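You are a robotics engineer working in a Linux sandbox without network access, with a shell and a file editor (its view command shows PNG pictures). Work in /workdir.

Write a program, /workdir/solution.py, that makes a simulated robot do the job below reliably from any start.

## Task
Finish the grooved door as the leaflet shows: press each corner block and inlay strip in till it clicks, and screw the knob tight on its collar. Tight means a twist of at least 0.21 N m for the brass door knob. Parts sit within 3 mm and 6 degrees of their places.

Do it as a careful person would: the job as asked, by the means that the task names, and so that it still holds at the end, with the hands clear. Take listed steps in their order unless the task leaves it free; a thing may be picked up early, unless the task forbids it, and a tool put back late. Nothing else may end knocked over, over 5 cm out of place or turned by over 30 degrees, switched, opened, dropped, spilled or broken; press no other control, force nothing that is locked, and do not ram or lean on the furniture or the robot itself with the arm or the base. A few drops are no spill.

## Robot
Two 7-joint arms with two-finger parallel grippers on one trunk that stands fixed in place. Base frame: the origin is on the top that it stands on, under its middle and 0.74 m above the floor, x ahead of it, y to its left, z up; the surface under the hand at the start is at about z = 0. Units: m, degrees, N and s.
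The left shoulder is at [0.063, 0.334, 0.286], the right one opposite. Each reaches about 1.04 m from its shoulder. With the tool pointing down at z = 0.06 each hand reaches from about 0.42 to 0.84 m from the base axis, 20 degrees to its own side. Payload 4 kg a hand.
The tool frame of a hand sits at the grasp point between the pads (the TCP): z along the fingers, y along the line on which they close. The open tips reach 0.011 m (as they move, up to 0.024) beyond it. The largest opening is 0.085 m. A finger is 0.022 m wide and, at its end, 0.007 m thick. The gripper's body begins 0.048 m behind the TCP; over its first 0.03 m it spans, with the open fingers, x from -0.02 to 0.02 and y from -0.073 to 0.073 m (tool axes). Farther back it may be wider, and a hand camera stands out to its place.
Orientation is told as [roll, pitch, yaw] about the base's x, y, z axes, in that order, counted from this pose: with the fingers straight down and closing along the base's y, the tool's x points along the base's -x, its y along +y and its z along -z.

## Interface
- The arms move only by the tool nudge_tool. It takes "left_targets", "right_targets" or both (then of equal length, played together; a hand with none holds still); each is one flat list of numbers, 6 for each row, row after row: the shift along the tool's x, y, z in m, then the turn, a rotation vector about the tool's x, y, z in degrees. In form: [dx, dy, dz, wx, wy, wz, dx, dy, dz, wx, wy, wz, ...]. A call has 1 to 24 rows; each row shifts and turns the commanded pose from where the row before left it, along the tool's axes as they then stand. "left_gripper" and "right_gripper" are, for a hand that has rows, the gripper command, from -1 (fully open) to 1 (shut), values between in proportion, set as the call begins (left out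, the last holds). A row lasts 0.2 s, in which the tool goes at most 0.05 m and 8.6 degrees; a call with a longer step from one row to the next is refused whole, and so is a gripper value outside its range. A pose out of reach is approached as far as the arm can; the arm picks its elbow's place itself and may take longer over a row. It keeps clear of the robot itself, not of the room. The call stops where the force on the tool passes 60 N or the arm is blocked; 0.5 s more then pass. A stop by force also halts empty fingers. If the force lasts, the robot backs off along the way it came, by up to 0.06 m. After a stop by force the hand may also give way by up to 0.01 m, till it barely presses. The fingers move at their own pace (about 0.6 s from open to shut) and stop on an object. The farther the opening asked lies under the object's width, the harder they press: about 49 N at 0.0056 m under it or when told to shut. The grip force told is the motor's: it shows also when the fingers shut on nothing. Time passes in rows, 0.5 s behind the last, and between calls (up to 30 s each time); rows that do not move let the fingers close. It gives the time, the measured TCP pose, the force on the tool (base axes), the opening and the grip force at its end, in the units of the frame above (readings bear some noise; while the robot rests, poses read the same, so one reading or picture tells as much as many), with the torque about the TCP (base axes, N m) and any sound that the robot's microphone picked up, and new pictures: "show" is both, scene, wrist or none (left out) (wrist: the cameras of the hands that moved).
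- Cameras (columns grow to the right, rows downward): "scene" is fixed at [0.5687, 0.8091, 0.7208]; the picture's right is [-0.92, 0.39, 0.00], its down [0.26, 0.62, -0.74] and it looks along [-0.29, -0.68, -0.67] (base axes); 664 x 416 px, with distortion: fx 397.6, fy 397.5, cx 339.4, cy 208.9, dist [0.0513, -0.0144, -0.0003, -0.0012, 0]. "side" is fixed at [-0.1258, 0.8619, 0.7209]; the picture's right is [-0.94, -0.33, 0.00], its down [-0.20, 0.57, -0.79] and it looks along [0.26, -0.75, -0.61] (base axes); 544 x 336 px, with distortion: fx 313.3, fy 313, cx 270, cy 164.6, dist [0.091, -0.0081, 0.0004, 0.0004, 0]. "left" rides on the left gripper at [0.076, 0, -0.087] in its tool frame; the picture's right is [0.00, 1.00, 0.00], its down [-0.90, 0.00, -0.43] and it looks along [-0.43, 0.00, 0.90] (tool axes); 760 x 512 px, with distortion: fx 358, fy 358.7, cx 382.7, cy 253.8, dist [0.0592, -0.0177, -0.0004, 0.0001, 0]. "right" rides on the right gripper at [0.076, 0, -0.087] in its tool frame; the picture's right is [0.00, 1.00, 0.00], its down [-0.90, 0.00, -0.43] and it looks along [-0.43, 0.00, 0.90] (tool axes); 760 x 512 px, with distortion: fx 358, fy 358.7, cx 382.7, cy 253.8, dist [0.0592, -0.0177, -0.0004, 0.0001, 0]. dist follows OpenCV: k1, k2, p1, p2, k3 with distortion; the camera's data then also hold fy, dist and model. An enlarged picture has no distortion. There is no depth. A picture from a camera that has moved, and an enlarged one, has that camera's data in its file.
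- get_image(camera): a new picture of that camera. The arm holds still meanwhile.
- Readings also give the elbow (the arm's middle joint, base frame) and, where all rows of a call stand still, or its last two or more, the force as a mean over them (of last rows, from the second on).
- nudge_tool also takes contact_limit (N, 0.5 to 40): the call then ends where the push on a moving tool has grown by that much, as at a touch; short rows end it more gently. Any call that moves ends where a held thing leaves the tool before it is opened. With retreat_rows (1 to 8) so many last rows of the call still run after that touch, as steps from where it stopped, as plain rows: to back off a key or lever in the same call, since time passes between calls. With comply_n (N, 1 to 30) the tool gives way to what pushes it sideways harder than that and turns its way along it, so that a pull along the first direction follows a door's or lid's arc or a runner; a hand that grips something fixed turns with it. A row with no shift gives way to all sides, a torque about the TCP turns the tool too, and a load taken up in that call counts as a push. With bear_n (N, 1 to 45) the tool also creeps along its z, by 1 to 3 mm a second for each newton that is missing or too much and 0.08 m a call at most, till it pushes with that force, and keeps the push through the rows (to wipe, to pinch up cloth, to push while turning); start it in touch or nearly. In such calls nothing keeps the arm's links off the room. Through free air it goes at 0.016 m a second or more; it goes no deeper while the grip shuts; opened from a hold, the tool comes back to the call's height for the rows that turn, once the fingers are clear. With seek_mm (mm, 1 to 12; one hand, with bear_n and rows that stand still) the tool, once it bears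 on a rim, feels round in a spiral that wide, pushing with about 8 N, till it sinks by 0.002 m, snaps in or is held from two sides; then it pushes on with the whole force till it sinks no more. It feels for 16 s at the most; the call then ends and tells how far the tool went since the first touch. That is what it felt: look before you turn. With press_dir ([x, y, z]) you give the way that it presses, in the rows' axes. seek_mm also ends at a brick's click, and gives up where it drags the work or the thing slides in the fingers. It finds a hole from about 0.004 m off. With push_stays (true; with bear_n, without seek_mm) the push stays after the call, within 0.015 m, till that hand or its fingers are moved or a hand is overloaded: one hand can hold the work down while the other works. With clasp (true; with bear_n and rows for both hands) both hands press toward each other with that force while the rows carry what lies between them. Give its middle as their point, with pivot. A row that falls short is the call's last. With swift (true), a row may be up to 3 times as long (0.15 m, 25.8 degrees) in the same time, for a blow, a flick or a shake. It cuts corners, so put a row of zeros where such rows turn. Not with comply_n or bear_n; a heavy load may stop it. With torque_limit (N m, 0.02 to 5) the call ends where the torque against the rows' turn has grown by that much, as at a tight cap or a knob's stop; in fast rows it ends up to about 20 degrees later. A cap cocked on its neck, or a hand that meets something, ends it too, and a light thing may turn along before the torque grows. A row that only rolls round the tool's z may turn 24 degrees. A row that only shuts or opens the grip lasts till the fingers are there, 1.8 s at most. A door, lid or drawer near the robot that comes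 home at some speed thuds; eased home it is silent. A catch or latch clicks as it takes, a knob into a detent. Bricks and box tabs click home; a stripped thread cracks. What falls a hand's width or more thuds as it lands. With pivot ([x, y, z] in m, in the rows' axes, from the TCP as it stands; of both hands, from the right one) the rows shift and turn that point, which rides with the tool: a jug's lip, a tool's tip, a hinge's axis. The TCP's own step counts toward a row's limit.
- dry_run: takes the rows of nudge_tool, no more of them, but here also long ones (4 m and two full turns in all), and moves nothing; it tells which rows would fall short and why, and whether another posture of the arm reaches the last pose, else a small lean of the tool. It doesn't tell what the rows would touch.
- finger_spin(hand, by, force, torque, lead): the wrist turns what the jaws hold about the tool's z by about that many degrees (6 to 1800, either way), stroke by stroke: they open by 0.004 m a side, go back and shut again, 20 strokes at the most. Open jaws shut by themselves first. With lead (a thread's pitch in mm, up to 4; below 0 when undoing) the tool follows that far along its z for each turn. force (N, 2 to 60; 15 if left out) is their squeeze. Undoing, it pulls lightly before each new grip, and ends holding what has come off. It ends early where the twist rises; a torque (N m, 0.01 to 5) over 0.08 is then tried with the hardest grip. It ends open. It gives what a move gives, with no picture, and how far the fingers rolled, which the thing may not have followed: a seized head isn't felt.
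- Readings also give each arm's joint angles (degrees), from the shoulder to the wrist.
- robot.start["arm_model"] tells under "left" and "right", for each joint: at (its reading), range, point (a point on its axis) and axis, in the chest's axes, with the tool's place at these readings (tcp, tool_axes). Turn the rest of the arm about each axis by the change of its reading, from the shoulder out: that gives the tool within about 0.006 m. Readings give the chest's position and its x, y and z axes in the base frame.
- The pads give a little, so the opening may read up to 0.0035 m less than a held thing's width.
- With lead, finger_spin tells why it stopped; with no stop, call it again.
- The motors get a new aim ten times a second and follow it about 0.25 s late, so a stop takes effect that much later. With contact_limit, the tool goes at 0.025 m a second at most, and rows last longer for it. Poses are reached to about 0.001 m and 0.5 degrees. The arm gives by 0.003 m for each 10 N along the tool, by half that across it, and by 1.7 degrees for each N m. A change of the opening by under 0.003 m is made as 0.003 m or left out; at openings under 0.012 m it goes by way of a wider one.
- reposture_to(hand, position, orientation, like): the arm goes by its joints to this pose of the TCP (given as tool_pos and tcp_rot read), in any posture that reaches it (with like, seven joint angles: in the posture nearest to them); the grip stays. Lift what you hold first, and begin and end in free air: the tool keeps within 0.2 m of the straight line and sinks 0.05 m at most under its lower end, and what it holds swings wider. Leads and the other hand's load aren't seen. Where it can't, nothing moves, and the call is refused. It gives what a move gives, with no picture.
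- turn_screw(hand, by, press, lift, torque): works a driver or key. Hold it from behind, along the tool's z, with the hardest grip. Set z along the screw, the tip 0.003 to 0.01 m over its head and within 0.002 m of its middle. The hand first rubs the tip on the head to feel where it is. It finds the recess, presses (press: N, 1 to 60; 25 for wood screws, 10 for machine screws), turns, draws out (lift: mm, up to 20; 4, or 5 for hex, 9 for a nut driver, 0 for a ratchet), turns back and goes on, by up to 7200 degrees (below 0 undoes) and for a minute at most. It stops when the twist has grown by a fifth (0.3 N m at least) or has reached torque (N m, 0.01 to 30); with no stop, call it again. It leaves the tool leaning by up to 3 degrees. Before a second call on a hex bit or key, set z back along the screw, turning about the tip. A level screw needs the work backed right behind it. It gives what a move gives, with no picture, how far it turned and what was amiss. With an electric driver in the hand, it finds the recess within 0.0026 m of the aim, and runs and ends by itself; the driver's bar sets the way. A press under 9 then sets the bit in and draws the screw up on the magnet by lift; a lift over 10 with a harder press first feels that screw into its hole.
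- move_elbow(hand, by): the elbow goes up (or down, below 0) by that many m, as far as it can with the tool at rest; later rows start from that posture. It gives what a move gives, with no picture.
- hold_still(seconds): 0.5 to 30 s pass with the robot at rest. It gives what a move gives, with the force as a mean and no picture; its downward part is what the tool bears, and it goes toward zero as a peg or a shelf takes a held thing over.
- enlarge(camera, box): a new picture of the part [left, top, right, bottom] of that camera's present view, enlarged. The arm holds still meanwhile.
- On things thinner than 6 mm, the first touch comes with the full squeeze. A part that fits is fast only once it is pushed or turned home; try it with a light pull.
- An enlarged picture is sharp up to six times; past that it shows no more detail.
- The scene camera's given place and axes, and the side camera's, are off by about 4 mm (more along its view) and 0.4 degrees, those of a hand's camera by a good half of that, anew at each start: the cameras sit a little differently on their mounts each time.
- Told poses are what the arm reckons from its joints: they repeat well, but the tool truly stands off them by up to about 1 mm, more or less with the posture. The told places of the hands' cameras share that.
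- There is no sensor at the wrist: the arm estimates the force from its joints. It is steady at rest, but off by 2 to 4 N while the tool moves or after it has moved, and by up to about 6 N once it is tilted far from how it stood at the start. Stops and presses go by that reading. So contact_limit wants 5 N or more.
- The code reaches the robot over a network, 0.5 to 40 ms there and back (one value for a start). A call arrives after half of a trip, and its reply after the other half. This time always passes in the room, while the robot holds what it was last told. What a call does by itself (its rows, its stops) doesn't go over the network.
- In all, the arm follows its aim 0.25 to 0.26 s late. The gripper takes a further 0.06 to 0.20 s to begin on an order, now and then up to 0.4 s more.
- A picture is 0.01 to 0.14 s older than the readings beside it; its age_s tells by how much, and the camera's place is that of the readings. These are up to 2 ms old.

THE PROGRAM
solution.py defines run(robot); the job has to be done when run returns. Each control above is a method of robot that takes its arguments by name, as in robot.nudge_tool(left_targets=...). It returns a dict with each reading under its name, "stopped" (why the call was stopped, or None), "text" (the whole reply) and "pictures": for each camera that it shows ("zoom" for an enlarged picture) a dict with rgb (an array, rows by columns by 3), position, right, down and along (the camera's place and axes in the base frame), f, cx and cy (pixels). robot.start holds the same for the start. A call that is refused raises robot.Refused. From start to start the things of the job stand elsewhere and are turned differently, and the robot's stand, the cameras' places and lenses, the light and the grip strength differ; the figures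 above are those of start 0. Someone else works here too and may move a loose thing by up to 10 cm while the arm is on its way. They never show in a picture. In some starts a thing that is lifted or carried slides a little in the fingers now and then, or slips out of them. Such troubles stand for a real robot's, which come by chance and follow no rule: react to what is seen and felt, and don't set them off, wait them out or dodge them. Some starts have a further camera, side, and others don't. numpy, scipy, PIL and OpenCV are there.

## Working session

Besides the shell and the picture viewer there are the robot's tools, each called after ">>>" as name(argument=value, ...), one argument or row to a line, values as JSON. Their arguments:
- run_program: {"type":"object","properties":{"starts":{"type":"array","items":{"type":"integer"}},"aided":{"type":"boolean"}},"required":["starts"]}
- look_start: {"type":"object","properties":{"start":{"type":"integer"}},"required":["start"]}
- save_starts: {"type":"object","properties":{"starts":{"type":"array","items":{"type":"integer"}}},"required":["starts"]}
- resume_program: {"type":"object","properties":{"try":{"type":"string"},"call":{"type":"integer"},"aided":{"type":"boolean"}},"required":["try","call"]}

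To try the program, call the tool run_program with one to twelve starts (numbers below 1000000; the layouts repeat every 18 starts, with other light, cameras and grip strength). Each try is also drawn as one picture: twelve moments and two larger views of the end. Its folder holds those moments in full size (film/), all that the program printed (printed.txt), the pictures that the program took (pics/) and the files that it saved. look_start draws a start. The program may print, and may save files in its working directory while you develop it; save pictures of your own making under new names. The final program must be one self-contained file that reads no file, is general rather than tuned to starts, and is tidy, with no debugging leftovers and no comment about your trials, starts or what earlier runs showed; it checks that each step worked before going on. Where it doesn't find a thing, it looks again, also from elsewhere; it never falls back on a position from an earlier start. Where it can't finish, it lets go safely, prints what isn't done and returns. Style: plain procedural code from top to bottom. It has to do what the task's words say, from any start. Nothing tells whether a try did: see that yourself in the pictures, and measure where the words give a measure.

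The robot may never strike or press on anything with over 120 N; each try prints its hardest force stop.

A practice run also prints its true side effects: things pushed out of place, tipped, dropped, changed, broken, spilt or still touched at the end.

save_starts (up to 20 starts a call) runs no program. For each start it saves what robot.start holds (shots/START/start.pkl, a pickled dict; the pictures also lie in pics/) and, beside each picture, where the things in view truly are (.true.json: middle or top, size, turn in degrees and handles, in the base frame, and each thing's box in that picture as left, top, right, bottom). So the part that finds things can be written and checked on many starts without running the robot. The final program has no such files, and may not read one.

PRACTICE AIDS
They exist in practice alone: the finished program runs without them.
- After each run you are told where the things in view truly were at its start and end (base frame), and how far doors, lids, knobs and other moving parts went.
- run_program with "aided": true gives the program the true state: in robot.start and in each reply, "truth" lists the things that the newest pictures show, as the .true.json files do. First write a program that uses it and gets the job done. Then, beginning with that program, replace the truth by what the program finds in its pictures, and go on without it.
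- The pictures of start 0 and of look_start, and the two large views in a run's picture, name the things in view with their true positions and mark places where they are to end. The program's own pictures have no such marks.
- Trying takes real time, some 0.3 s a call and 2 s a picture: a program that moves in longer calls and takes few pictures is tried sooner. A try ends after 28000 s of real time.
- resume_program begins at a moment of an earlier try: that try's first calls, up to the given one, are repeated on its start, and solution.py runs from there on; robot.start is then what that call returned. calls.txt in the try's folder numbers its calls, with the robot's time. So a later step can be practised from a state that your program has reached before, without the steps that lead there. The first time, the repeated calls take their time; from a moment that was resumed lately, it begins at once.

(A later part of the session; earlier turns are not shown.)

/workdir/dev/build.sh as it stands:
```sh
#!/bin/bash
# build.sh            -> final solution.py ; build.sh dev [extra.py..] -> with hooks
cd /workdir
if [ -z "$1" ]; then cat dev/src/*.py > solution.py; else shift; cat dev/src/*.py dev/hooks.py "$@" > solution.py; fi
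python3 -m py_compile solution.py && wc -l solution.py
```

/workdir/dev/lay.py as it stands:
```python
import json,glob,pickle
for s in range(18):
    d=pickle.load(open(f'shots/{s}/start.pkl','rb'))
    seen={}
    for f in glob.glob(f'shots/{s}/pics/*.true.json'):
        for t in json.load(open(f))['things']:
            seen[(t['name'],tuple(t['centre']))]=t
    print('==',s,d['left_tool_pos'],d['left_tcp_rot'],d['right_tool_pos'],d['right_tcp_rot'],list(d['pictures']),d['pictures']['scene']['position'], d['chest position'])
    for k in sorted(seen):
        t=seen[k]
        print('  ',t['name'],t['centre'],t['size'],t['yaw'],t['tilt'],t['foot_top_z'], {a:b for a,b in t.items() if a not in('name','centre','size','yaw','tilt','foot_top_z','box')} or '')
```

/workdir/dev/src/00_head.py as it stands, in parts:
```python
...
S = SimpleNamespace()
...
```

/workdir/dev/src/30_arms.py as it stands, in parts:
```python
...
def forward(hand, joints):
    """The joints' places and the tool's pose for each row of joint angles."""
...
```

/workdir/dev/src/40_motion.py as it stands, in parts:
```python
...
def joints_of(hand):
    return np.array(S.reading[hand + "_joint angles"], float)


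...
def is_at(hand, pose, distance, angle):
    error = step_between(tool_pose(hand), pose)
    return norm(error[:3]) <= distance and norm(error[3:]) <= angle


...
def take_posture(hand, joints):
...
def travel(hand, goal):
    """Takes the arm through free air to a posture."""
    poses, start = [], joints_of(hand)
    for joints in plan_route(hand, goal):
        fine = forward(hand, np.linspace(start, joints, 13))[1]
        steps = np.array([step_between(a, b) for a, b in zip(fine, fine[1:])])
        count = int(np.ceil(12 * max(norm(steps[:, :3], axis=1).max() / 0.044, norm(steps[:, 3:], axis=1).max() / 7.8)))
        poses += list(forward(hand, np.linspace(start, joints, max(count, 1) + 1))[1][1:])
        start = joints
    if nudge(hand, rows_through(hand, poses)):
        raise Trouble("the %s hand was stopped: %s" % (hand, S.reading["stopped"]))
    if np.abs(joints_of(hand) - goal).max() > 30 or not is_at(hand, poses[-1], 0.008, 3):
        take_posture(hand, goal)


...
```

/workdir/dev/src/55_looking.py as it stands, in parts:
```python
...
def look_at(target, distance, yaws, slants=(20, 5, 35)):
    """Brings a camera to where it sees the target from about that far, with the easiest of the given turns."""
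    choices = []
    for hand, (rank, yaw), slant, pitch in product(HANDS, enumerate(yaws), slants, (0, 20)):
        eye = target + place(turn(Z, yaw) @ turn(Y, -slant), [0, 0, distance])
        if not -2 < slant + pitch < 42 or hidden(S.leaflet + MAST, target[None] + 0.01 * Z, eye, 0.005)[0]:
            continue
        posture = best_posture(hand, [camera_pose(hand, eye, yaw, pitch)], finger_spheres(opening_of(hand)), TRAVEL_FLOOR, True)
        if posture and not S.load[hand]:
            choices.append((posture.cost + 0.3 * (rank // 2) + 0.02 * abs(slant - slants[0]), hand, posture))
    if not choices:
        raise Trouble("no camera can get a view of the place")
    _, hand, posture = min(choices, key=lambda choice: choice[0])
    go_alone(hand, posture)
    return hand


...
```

```bash
cd /workdir; cat runs/006_start20/printed.txt | cut -c1-200; ls runs/006_start20 runs/006_start20/pics | head -80; cat dev/mont.py; python3 dev/lay.py | head -60
```

```text
[0] left True [-0.404  -0.0259  5.0849  0.0005  0.0002 -0.0023] [-60.2166   7.1782   0.     120.9018   0.      51.92     0.2166]
[0] right True [ 0.8302  0.9101 -1.3106  0.0005  0.0015  0.0047] [ -0.2259   7.1723   0.     120.9067   0.      51.921    0.2259]
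[0] reposture right [-131.8  -45.8  -65.4   95.1  -42.1  103.5 -116.9] -> [ -0.   7.   0. 121.   0.  52.   0.]
[7] plan 7 0.5413594245910645
[14] left [ -6.  25.   0.  75.   4.  65. -16.] [ 15.   1.  25.   1. -14.   0.  10.]
[16] left [-42.  -6.   0. 114. -16.  70.  81.] [26. -1. 22.  0.  4. -1. -5.]
[19] left [ 13. -16.   0. 121. -15.  78. 100.] [-2. -0. -2. -0. -0.  0.  0.]
[23] reposture left [-29.6   3.   53.  102.3  -6.   79.7 135.8] -> [-80.   3.   0. 101.  -4.  79. 132.]
[27] left [-80.   3.   0. 101.  -4.  79. 132.] [11. -0. 11.  0. -0.  0.  1.]
[33] right [-1. 29.  0. 67. -3. 80. 38.] [-3.  1. -7. -1.  4.  1. -2.]
[36] right [ -5. -31.   0. 125.  -3.  82.  41.] [-4. -0. -2.  0. -1. -0.  2.]
[38] right [ 25.  -6.   0. 111.  -3.  71.  42.] [-22.  -0. -18.  -0.  -3.   0.   4.]
[50] reposture left [ 38.   72.9 -34.9  26.   13.2  83.1  84.8] -> [ 44.  70.   0.  27. -20.  84.  93.]
[53] close knob collar left [ 44.1  70.5   0.2  26.5 -20.5  83.9  93.2]
[62] reposture left [ -6.3  10.7  62.5 122.1 -12.1  53.3  15.7] -> [-60.   7.   0. 121.   0.  52.   0.]
[67] close corner block right [  9.6  31.7   2.2 102.4  -1.5  46.  -51.7]
[72] reposture right [ -9.3  45.2 -32.8  80.5  26.   61.8  62.2] -> [ 8. 41.  0. 81.  0. 58. 82.]
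[74] close corner block right [ 8.5 40.7  0.  81.2  0.  58.1 81.5]
[85] reposture left [ 53.7  49.4 -36.6  82.6  36.2  39.2 -10.3] -> [ 74.  43.   0.  84. -10.  34.  24.]
[88] close corner block left [72.6 42.9 -1.5 84.1 -8.2 33.9 22.8]
[95] reposture left [ -7.9   9.4  60.6 122.2 -10.   53.6  13.6] -> [-60.   7.   0. 121.   0.  52.   0.]
[102] reposture right [  46.    15.6   40.9  136.3  -18.7   33.1 -125.6] -> [  12.   14.    0.  135.    0.   31. -147.]
[105] close corner block right [  13.9   13.7    2.   135.    -1.2   31.5 -146.1]
[111] reposture left [ 17.8  10.1  37.2 138.6 -10.4  33.9 -68.5] -> [-15.   9.   0. 137.   0.  33. -81.]
[114] close long inlay strip left [-13.3   9.4   1.5 137.1  -0.3  33.7 -80.8]
[115] close long inlay strip left [-21.6  10.1   4.5 136.3  -2.   33.6 -68.7]
[120] reposture left [ 59.   40.4 -45.1  97.4  33.   57.  -25.7] -> [87. 31.  0. 99.  0. 50.  3.]
[123] close short inlay strip left [85.9 31.4 -1.4 98.7  1.  49.9  2.3]
[130] reposture left [-11.2   9.7  56.4 122.  -10.1  53.3  13.3] -> [-60.   7.   0. 121.   0.  52.   0.]
[136] close short inlay strip right [-14.6  22.2 -21.9 123.3  14.   36.6  11.8]
[140] close brass inlay strip left [-45.6  22.6   0.4 118.3  -0.1  39.1 -18.2]
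[146] close brass door knob right [   9.4   20.5    9.8  135.4   16.9   39.7 -149.1]
runs/006_start20:
calls.txt
film
film.png
pics
printed.txt
solution.py
v001.pkl
v002.pkl
v003.pkl
v004.pkl
v005.pkl
v006.pkl
v007.pkl
v008.pkl
v009.pkl
v010.pkl
v011.pkl
v012.pkl
v013.pkl
v014.pkl
v015.pkl
v016.pkl
v017.pkl
v018.pkl
v019.pkl
v020.pkl
v021.pkl
v022.pkl

runs/006_start20/pics:
000_left.json
000_left.png
000_right.json
000_right.png
000_scene.json
000_scene.png
000_side.json
000_side.png
001_left.json
001_left.png
002_right.json
002_right.png
008_left.json
008_left.png
010_left.json
010_left.png
013_left.json
013_left.png
017_left.json
017_left.png
021_right.json
021_right.png
023_right.json
023_right.png
026_right.json
026_right.png
033_zoom.json
033_zoom.png
040_zoom.json
040_zoom.png
044_zoom.json
044_zoom.png
051_zoom.json
051_zoom.png
059_zoom.json
059_zoom.png
064_zoom.json
064_zoom.png
067_zoom.json
067_zoom.png
071_zoom.json
071_zoom.png
077_zoom.json
077_zoom.png
081_zoom.json
081_zoom.png
085_zoom.json
085_zoom.png
import sys,cv2,numpy as np
def mont(files,out,cols=2,scale=1.0):
    ims=[cv2.imread(f) if isinstance(f,str) else f for f in files]
    h=max(i.shape[0] for i in ims);w=max(i.shape[1] for i in ims)
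    rows=(len(ims)+cols-1)//cols
    M=np.zeros((rows*h,cols*w,3),np.uint8)
    for k,i in enumerate(ims):
        M[k//cols*h:k//cols*h+i.shape[0],k%cols*w:k%cols*w+i.shape[1]]=i
    if scale!=1: M=cv2.resize(M,None,fx=scale,fy=scale,interpolation=cv2.INTER_AREA if scale<1 else cv2.INTER_CUBIC)
    cv2.imwrite(out,M)
if __name__=='__main__':
    mont(sys.argv[4:],sys.argv[1],int(sys.argv[2]),float(sys.argv[3]))
== 0 [0.3749, -0.0348, 0.2679] [0.0, 0.0, 0.1] [0.3832, -0.4959, 0.3317] [0.0, 0.0, 0.0] ['scene', 'right', 'left', 'side'] [0.5687 0.8091 0.7208] [-0.0, -0.0001, 0.2861]
   brass door knob [0.305, -0.463, 0.015] [0.03, 0.03, 0.03] -176.0 0 [0.0, 0.03] 
   brass inlay strip [0.277, 0.485, 0.006] [0.15, 0.012, 0.016] -88.0 90 [0.0, 0.012] 
   corner block [0.125, -0.425, 0.008] [0.024, 0.024, 0.016] 88.0 0 [0.0, 0.016] 
   corner block [0.344, -0.225, 0.009] [0.024, 0.024, 0.016] -172.0 37 [-0.005, 0.022] 
   corner block [0.418, -0.14, 0.008] [0.024, 0.024, 0.016] -172.0 0 [0.0, 0.016] 
   corner block [0.422, -0.094, 0.008] [0.024, 0.024, 0.016] 166.0 0 [0.0, 0.016] 
   grooved laminate door [0.28, 0.0, 0.018] [0.38, 0.216, 0.036] -90.0 0 [0.0, 0.036] 
   knob collar [0.092, -0.224, 0.004] [0.034, 0.034, 0.008] -107.0 0 [0.0, 0.008] 
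   leaflet [0.573, 0.039, 0.133] [0.42, 0.193, 0.265] -90.0 0 [0.0, 0.265] 
   long inlay strip [0.28, 0.26, 0.014] [0.215, 0.012, 0.016] 0.0 0 [0.006, 0.022] 
   long inlay strip [0.32, 0.231, 0.006] [0.215, 0.012, 0.016] -180.0 90 [0.0, 0.012] 
   long strip board [0.28, 0.305, 0.006] [0.13, 0.23, 0.012] -90.0 0 [0.0, 0.012] 
   short inlay strip [0.263, -0.532, 0.006] [0.012, 0.111, 0.016] 60.0 90 [0.0, 0.012] 
   short inlay strip [0.389, -0.469, 0.006] [0.012, 0.111, 0.016] 32.0 90 [0.0, 0.012] 
   short strip board [0.307, -0.287, 0.006] [0.105, 0.255, 0.012] -93.0 0 [0.0, 0.012] 
== 1 [0.4441, 0.1192, 0.2591] [0.1, 0.1, 0.1] [0.4529, -0.2997, 0.254] [-0.1, -0.1, 0.1] ['scene', 'right', 'left', 'side'] [0.4199 1.0638 0.6587] [-0.0002, 0.0, 0.2858]
   brass door knob [0.479, -0.236, 0.015] [0.03, 0.03, 0.03] -157.0 0 [0.0, 0.03] 
   brass inlay strip [0.24, 0.605, 0.006] [0.15, 0.012, 0.016] -86.0 90 [0.0, 0.012] 
   corner block [0.339, -0.235, 0.008] [0.024, 0.024, 0.016] 140.0 0 [0.0, 0.016] 
   corner block [0.479, 0.039, 0.008] [0.024, 0.024, 0.016] 11.0 0 [0.0, 0.016] 
   corner block [0.57, -0.14, 0.008] [0.024, 0.024, 0.016] 12.0 0 [0.0, 0.016] 
   corner block [0.647, -0.115, 0.008] [0.024, 0.024, 0.016] -179.0 0 [0.0, 0.016] 
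   grooved laminate door [0.33, 0.15, 0.018] [0.38, 0.216, 0.036] -90.0 0 [0.0, 0.036] 
   knob collar [0.123, -0.221, 0.004] [0.034, 0.034, 0.008] -75.0 0 [0.0, 0.008] 
   leaflet [0.614, 0.15, 0.133] [0.42, 0.193, 0.265] -90.0 0 [0.0, 0.265] 
   long inlay strip [0.377, 0.438, 0.014] [0.215, 0.012, 0.016] 3.0 0 [0.006, 0.022] 
   long inlay strip [0.379, 0.393, 0.014] [0.215, 0.012, 0.016] 3.0 0 [0.006, 0.022] 
   long strip board [0.377, 0.438, 0.006] [0.13, 0.23, 0.012] -87.0 0 [0.0, 0.012] 
   short inlay strip [0.281, -0.102, 0.014] [0.012, 0.111, 0.016] -87.0 0 [0.006, 0.022] 
   short inlay strip [0.397, -0.297, 0.006] [0.012, 0.111, 0.016] 105.0 90 [0.0, 0.012] 
   short strip board [0.345, -0.131, 0.006] [0.105, 0.255, 0.012] -87.0 0 [0.0, 0.012] 
== 2 [0.4492, 0.097, 0.2446] [0.0, 0.0, 0.0] [0.4293, -0.333, 0.3128] [0.0, 0.0, 0.1] ['scene', 'right', 'left', 'side'] [0.2421 1.243  0.9126] [0.0002, 0.0002, 0.2859]
   brass door knob [0.284, -0.375, 0.015] [0.03, 0.03, 0.03] -144.0 0 [0.0, 0.03] 
   brass inlay strip [0.311, 0.59, 0.006] [0.15, 0.012, 0.016] -26.0 90 [0.0, 0.012] 
   corner block [0.212, -0.315, 0.008] [0.024, 0.024, 0.016] -56.0 0 [0.0, 0.016] 
   corner block [0.313, -0.275, 0.008] [0.024, 0.024, 0.016] 55.0 0 [0.0, 0.016] 
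   corner block [0.504, -0.271, 0.008] [0.024, 0.024, 0.016] 34.0 0 [0.0, 0.016] 
   corner block [0.596, -0.192, 0.008] [0.024, 0.024, 0.016] -8.0 0 [0.0, 0.016] 
   grooved laminate door [0.33, 0.15, 0.018] [0.38, 0.216, 0.036] -90.0 0 [0.0, 0.036] 
   knob collar [0.515, -0.217, 0.004] [0.034, 0.034, 0.008] -17.0 0 [0.0, 0.008] 
   leaflet [0.615, 0.052, 0.133] [0.42, 0.193, 0.265] -92.0 0 [0.0, 0.265] 
   long inlay strip [0.287, 0.437, 0.014] [0.215, 0.012, 0.016] 6.0 0 [0.006, 0.022] 
   long inlay strip [0.292, 0.392, 0.014] [0.215, 0.012, 0.016] 6.0 0 [0.006, 0.022] 
   long strip board [0.287, 0.437, 0.006] [0.13, 0.23, 0.012] -84.0 0 [0.0, 0.012] 
   short inlay strip [0.085, -0.184, 0.006] [0.012, 0.111, 0.016] 90.0 90 [0.0, 0.012] 
   short inlay strip [0.394, -0.314, 0.006] [0.012, 0.111, 0.016] 29.0 90 [0.0, 0.012] 
   short strip board [0.348, -0.142, 0.006] [0.105, 0.255, 0.012] -90.0 0 [0.0, 0.012] 
== 3 [0.5386, 0.0716, 0.2983] [0.0, 0.0, 0.0] [0.5285, -0.3866, 0.2613] [0.0, -0.1, 0.1] ['scene', 'right', 'left', 'side'] [-0.2506  0.6412  1.2321] [-0.0, -0.0001, 0.2858]
   brass door knob [0.506, -0.318, 0.015] [0.03, 0.03, 0.03] 22.0 0 [0.0, 0.03] 
   brass inlay strip [0.32, 0.447, 0.006] [0.15, 0.012, 0.016] -38.0 90 [0.0, 0.012] 
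   corner block [0.289, -0.418, 0.008] [0.024, 0.024, 0.016] -49.0 0 [0.0, 0.016] 
   corner block [0.345, -0.388, 0.008] [0.024, 0.024, 0.016] -42.0 0 [0.0, 0.016] 
   corner block [0.443, 0.037, 0.008] [0.024, 0.024, 0.016] 38.0 0 [0.0, 0.016] 
   corner block [0.467, -0.398, 0.008] [0.024, 0.024, 0.016] 4.0 0 [0.0, 0.016] 
   grooved laminate door [0.28, 0.0, 0.018] [0.38, 0.216, 0.036] -90.0 0 [0.0, 0.036] 
   knob collar [0.119, -0.21, 0.004] [0.034, 0.034, 0.008] -115.0 0 [0.0, 0.008] 
   leaflet [0.578, 0.046, 0.133] [0.42, 0.193, 0.265] -90.0 0 [0.0, 0.265] 
   long inlay strip [0.132, 0.215, 0.006] [0.215, 0.012, 0.016] 1.0 90 [0.0, 0.012] 
   long inlay strip [0.263, 0.299, 0.014] [0.215, 0.012, 0.016] 1.0 0 [0.006, 0.022] Traceback (most recent call last):
  File "/workdir/dev/lay.py", line 11, in <module>
    print('  ',t['name'],t['centre'],t['size'],t['yaw'],t['tilt'],t['foot_top_z'], {a:b for a,b in t.items() if a not in('name','centre','size','yaw','tilt','foot_top_z','box')} or '')
    ~~~~~^^^^^^^^^^^^^^^^^^^^^^^^^^^^^^^^^^^^^^^^^^^^^^^^^^^^^^^^^^^^^^^^^^^^^^^^^^^^^^^^^^^^^^^^^^^^^^^^^^^^^^^^^^^^^^^^^^^^^^^^^^^^^^^^^^^^^^^^^^^^^^^^^^^^^^^^^^^^^^^^^^^^^^^^^^^^^^^
BrokenPipeError: [Errno 32] Broken pipe
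```

```bash
cd /workdir; P=runs/006_start20/pics; python3 dev/mont.py dev/m.png 3 0.8 $P/008_left.png $P/010_left.png $P/013_left.png $P/017_left.png $P/021_right.png $P/023_right.png $P/026_right.png; python3 dev/mont.py dev/m2.png 4 0.6 $P/*zoom.png
```

```text
(no output)
```

View /workdir/dev/m.png

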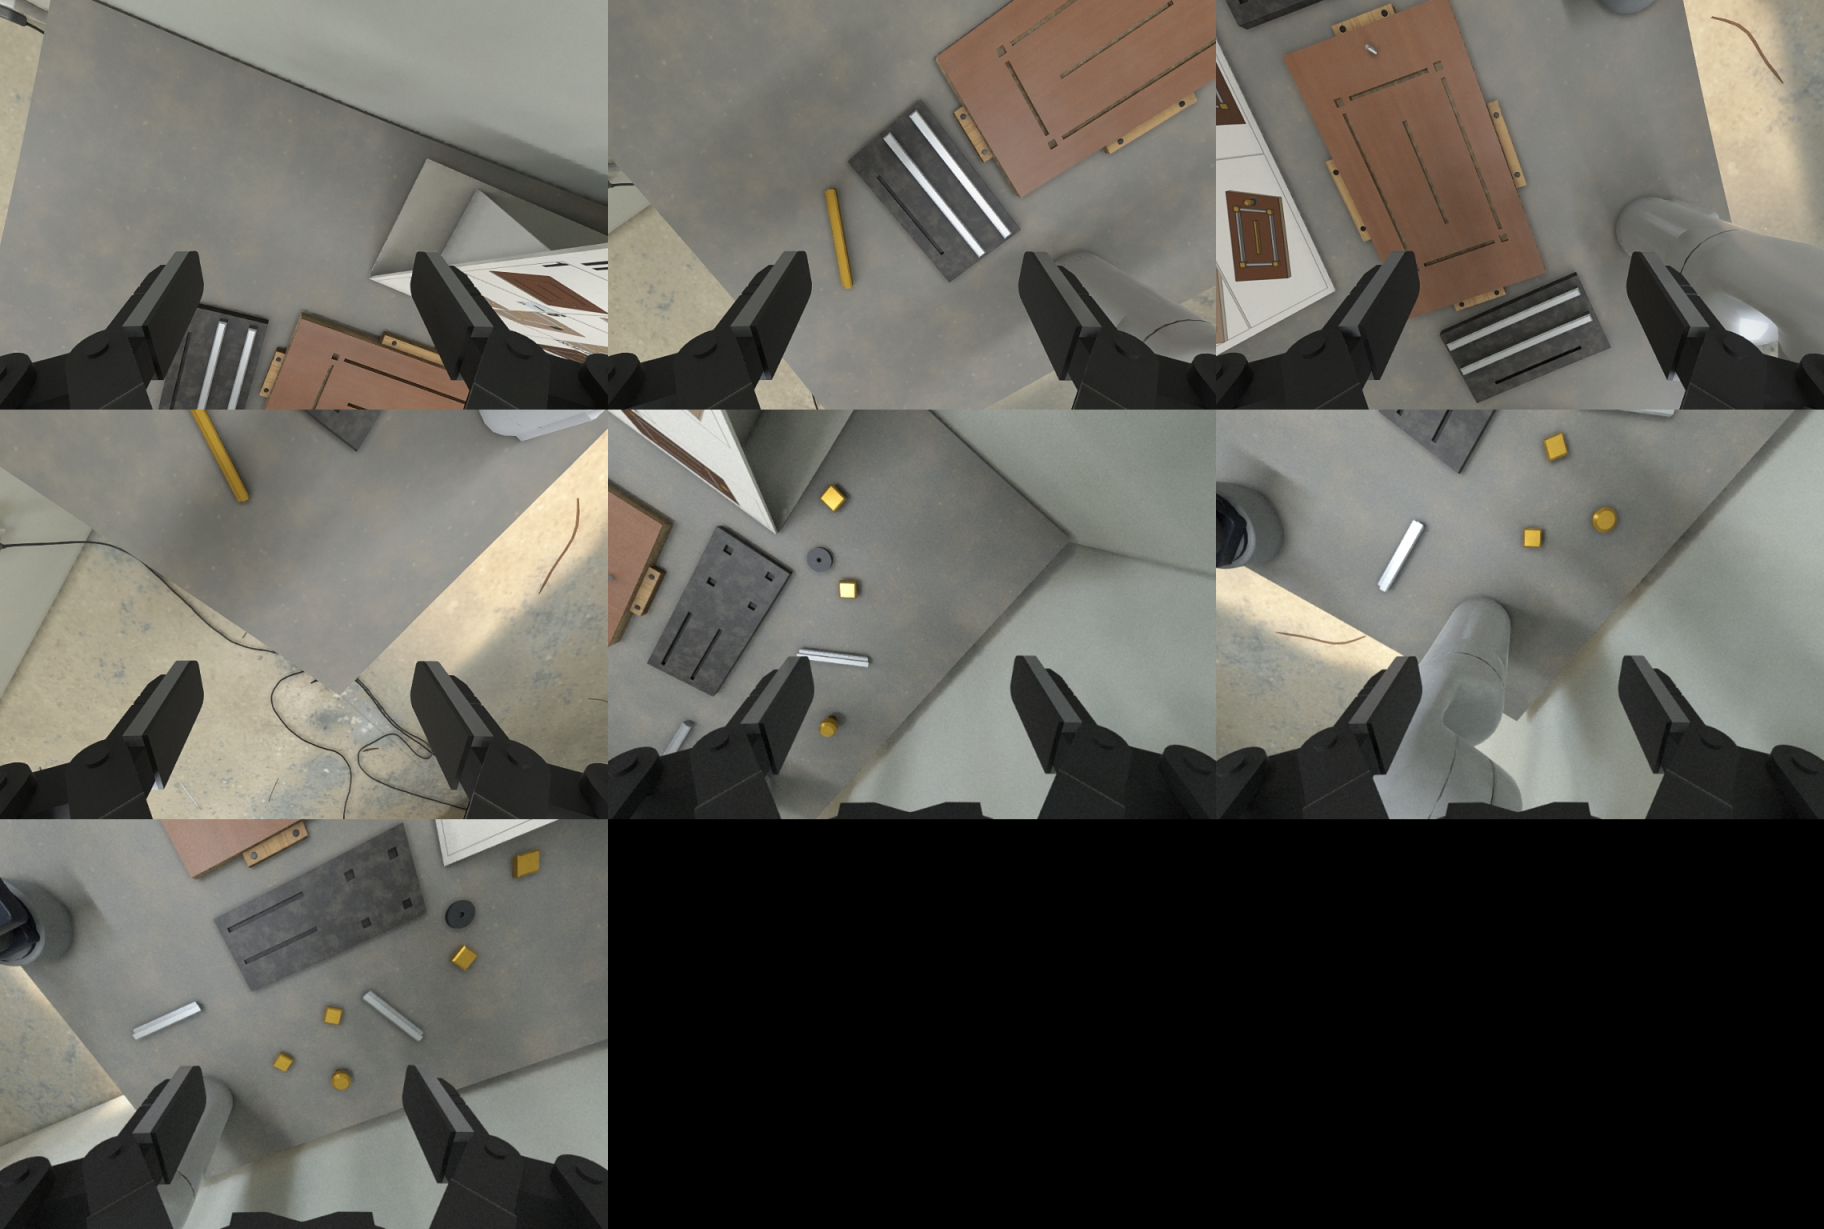

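View /workdir/dev/m2.png

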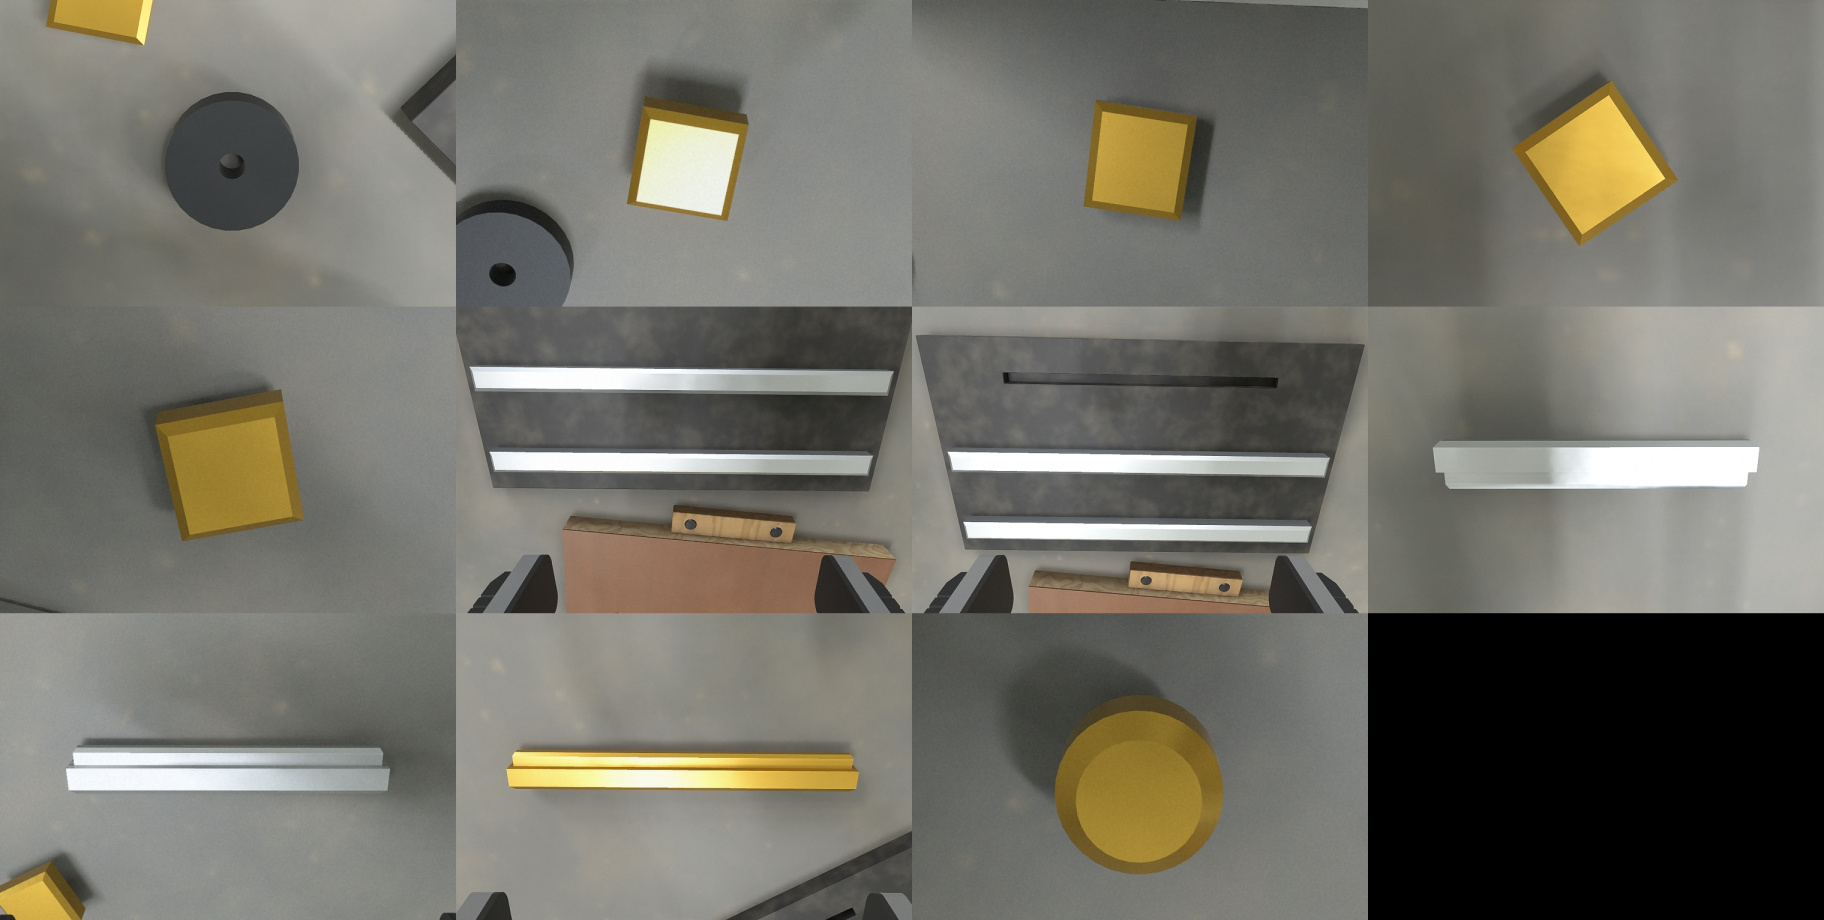

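```bash
cd /workdir; python3 - <<'E'
import re
p='dev/src/55_looking.py'; s=open(p).read()
s=s.replace("""            choices.append((posture.cost + 0.3 * (rank // 2) + 0.02 * abs(slant - slants[0]), hand, posture))""","""            reach = norm((target - S.arms[hand].points[0])[:2])
            choices.append((posture.cost + 0.3 * (rank // 2) + 0.02 * abs(slant - slants[0]) + 2 * reach, hand, posture))""")
open(p,'w').write(s)
p='dev/src/40_motion.py'; s=open(p).read()
s=s.replace("""    if np.abs(joints_of(hand) - goal).max() > 30 or not is_at(hand, poses[-1], 0.008, 3):
        take_posture(hand, goal)""","""    astray = norm(np.subtract(*forward(hand, [joints_of(hand), goal])[0]), axis=1).max()
    if astray > 0.15 or np.abs(joints_of(hand) - goal).max() > 90 or not is_at(hand, poses[-1], 0.008, 3):
        take_posture(hand, goal)""")
open(p,'w').write(s)
E
python3 - <<'E'
import pickle
s=pickle.load(open('/workdir/shots/0/start.pkl','rb')); print(s['arm_model']['left']['range'])
E
dev/build.sh dev dev/exp_survey.py
```

```text
[[-175.0, 175.0], [-126.0, 126.0], [-175.0, 175.0], [2.0, 145.0], [-175.0, 175.0], [-117.0, 117.0], [-175.0, 175.0]]
856 solution.py
```

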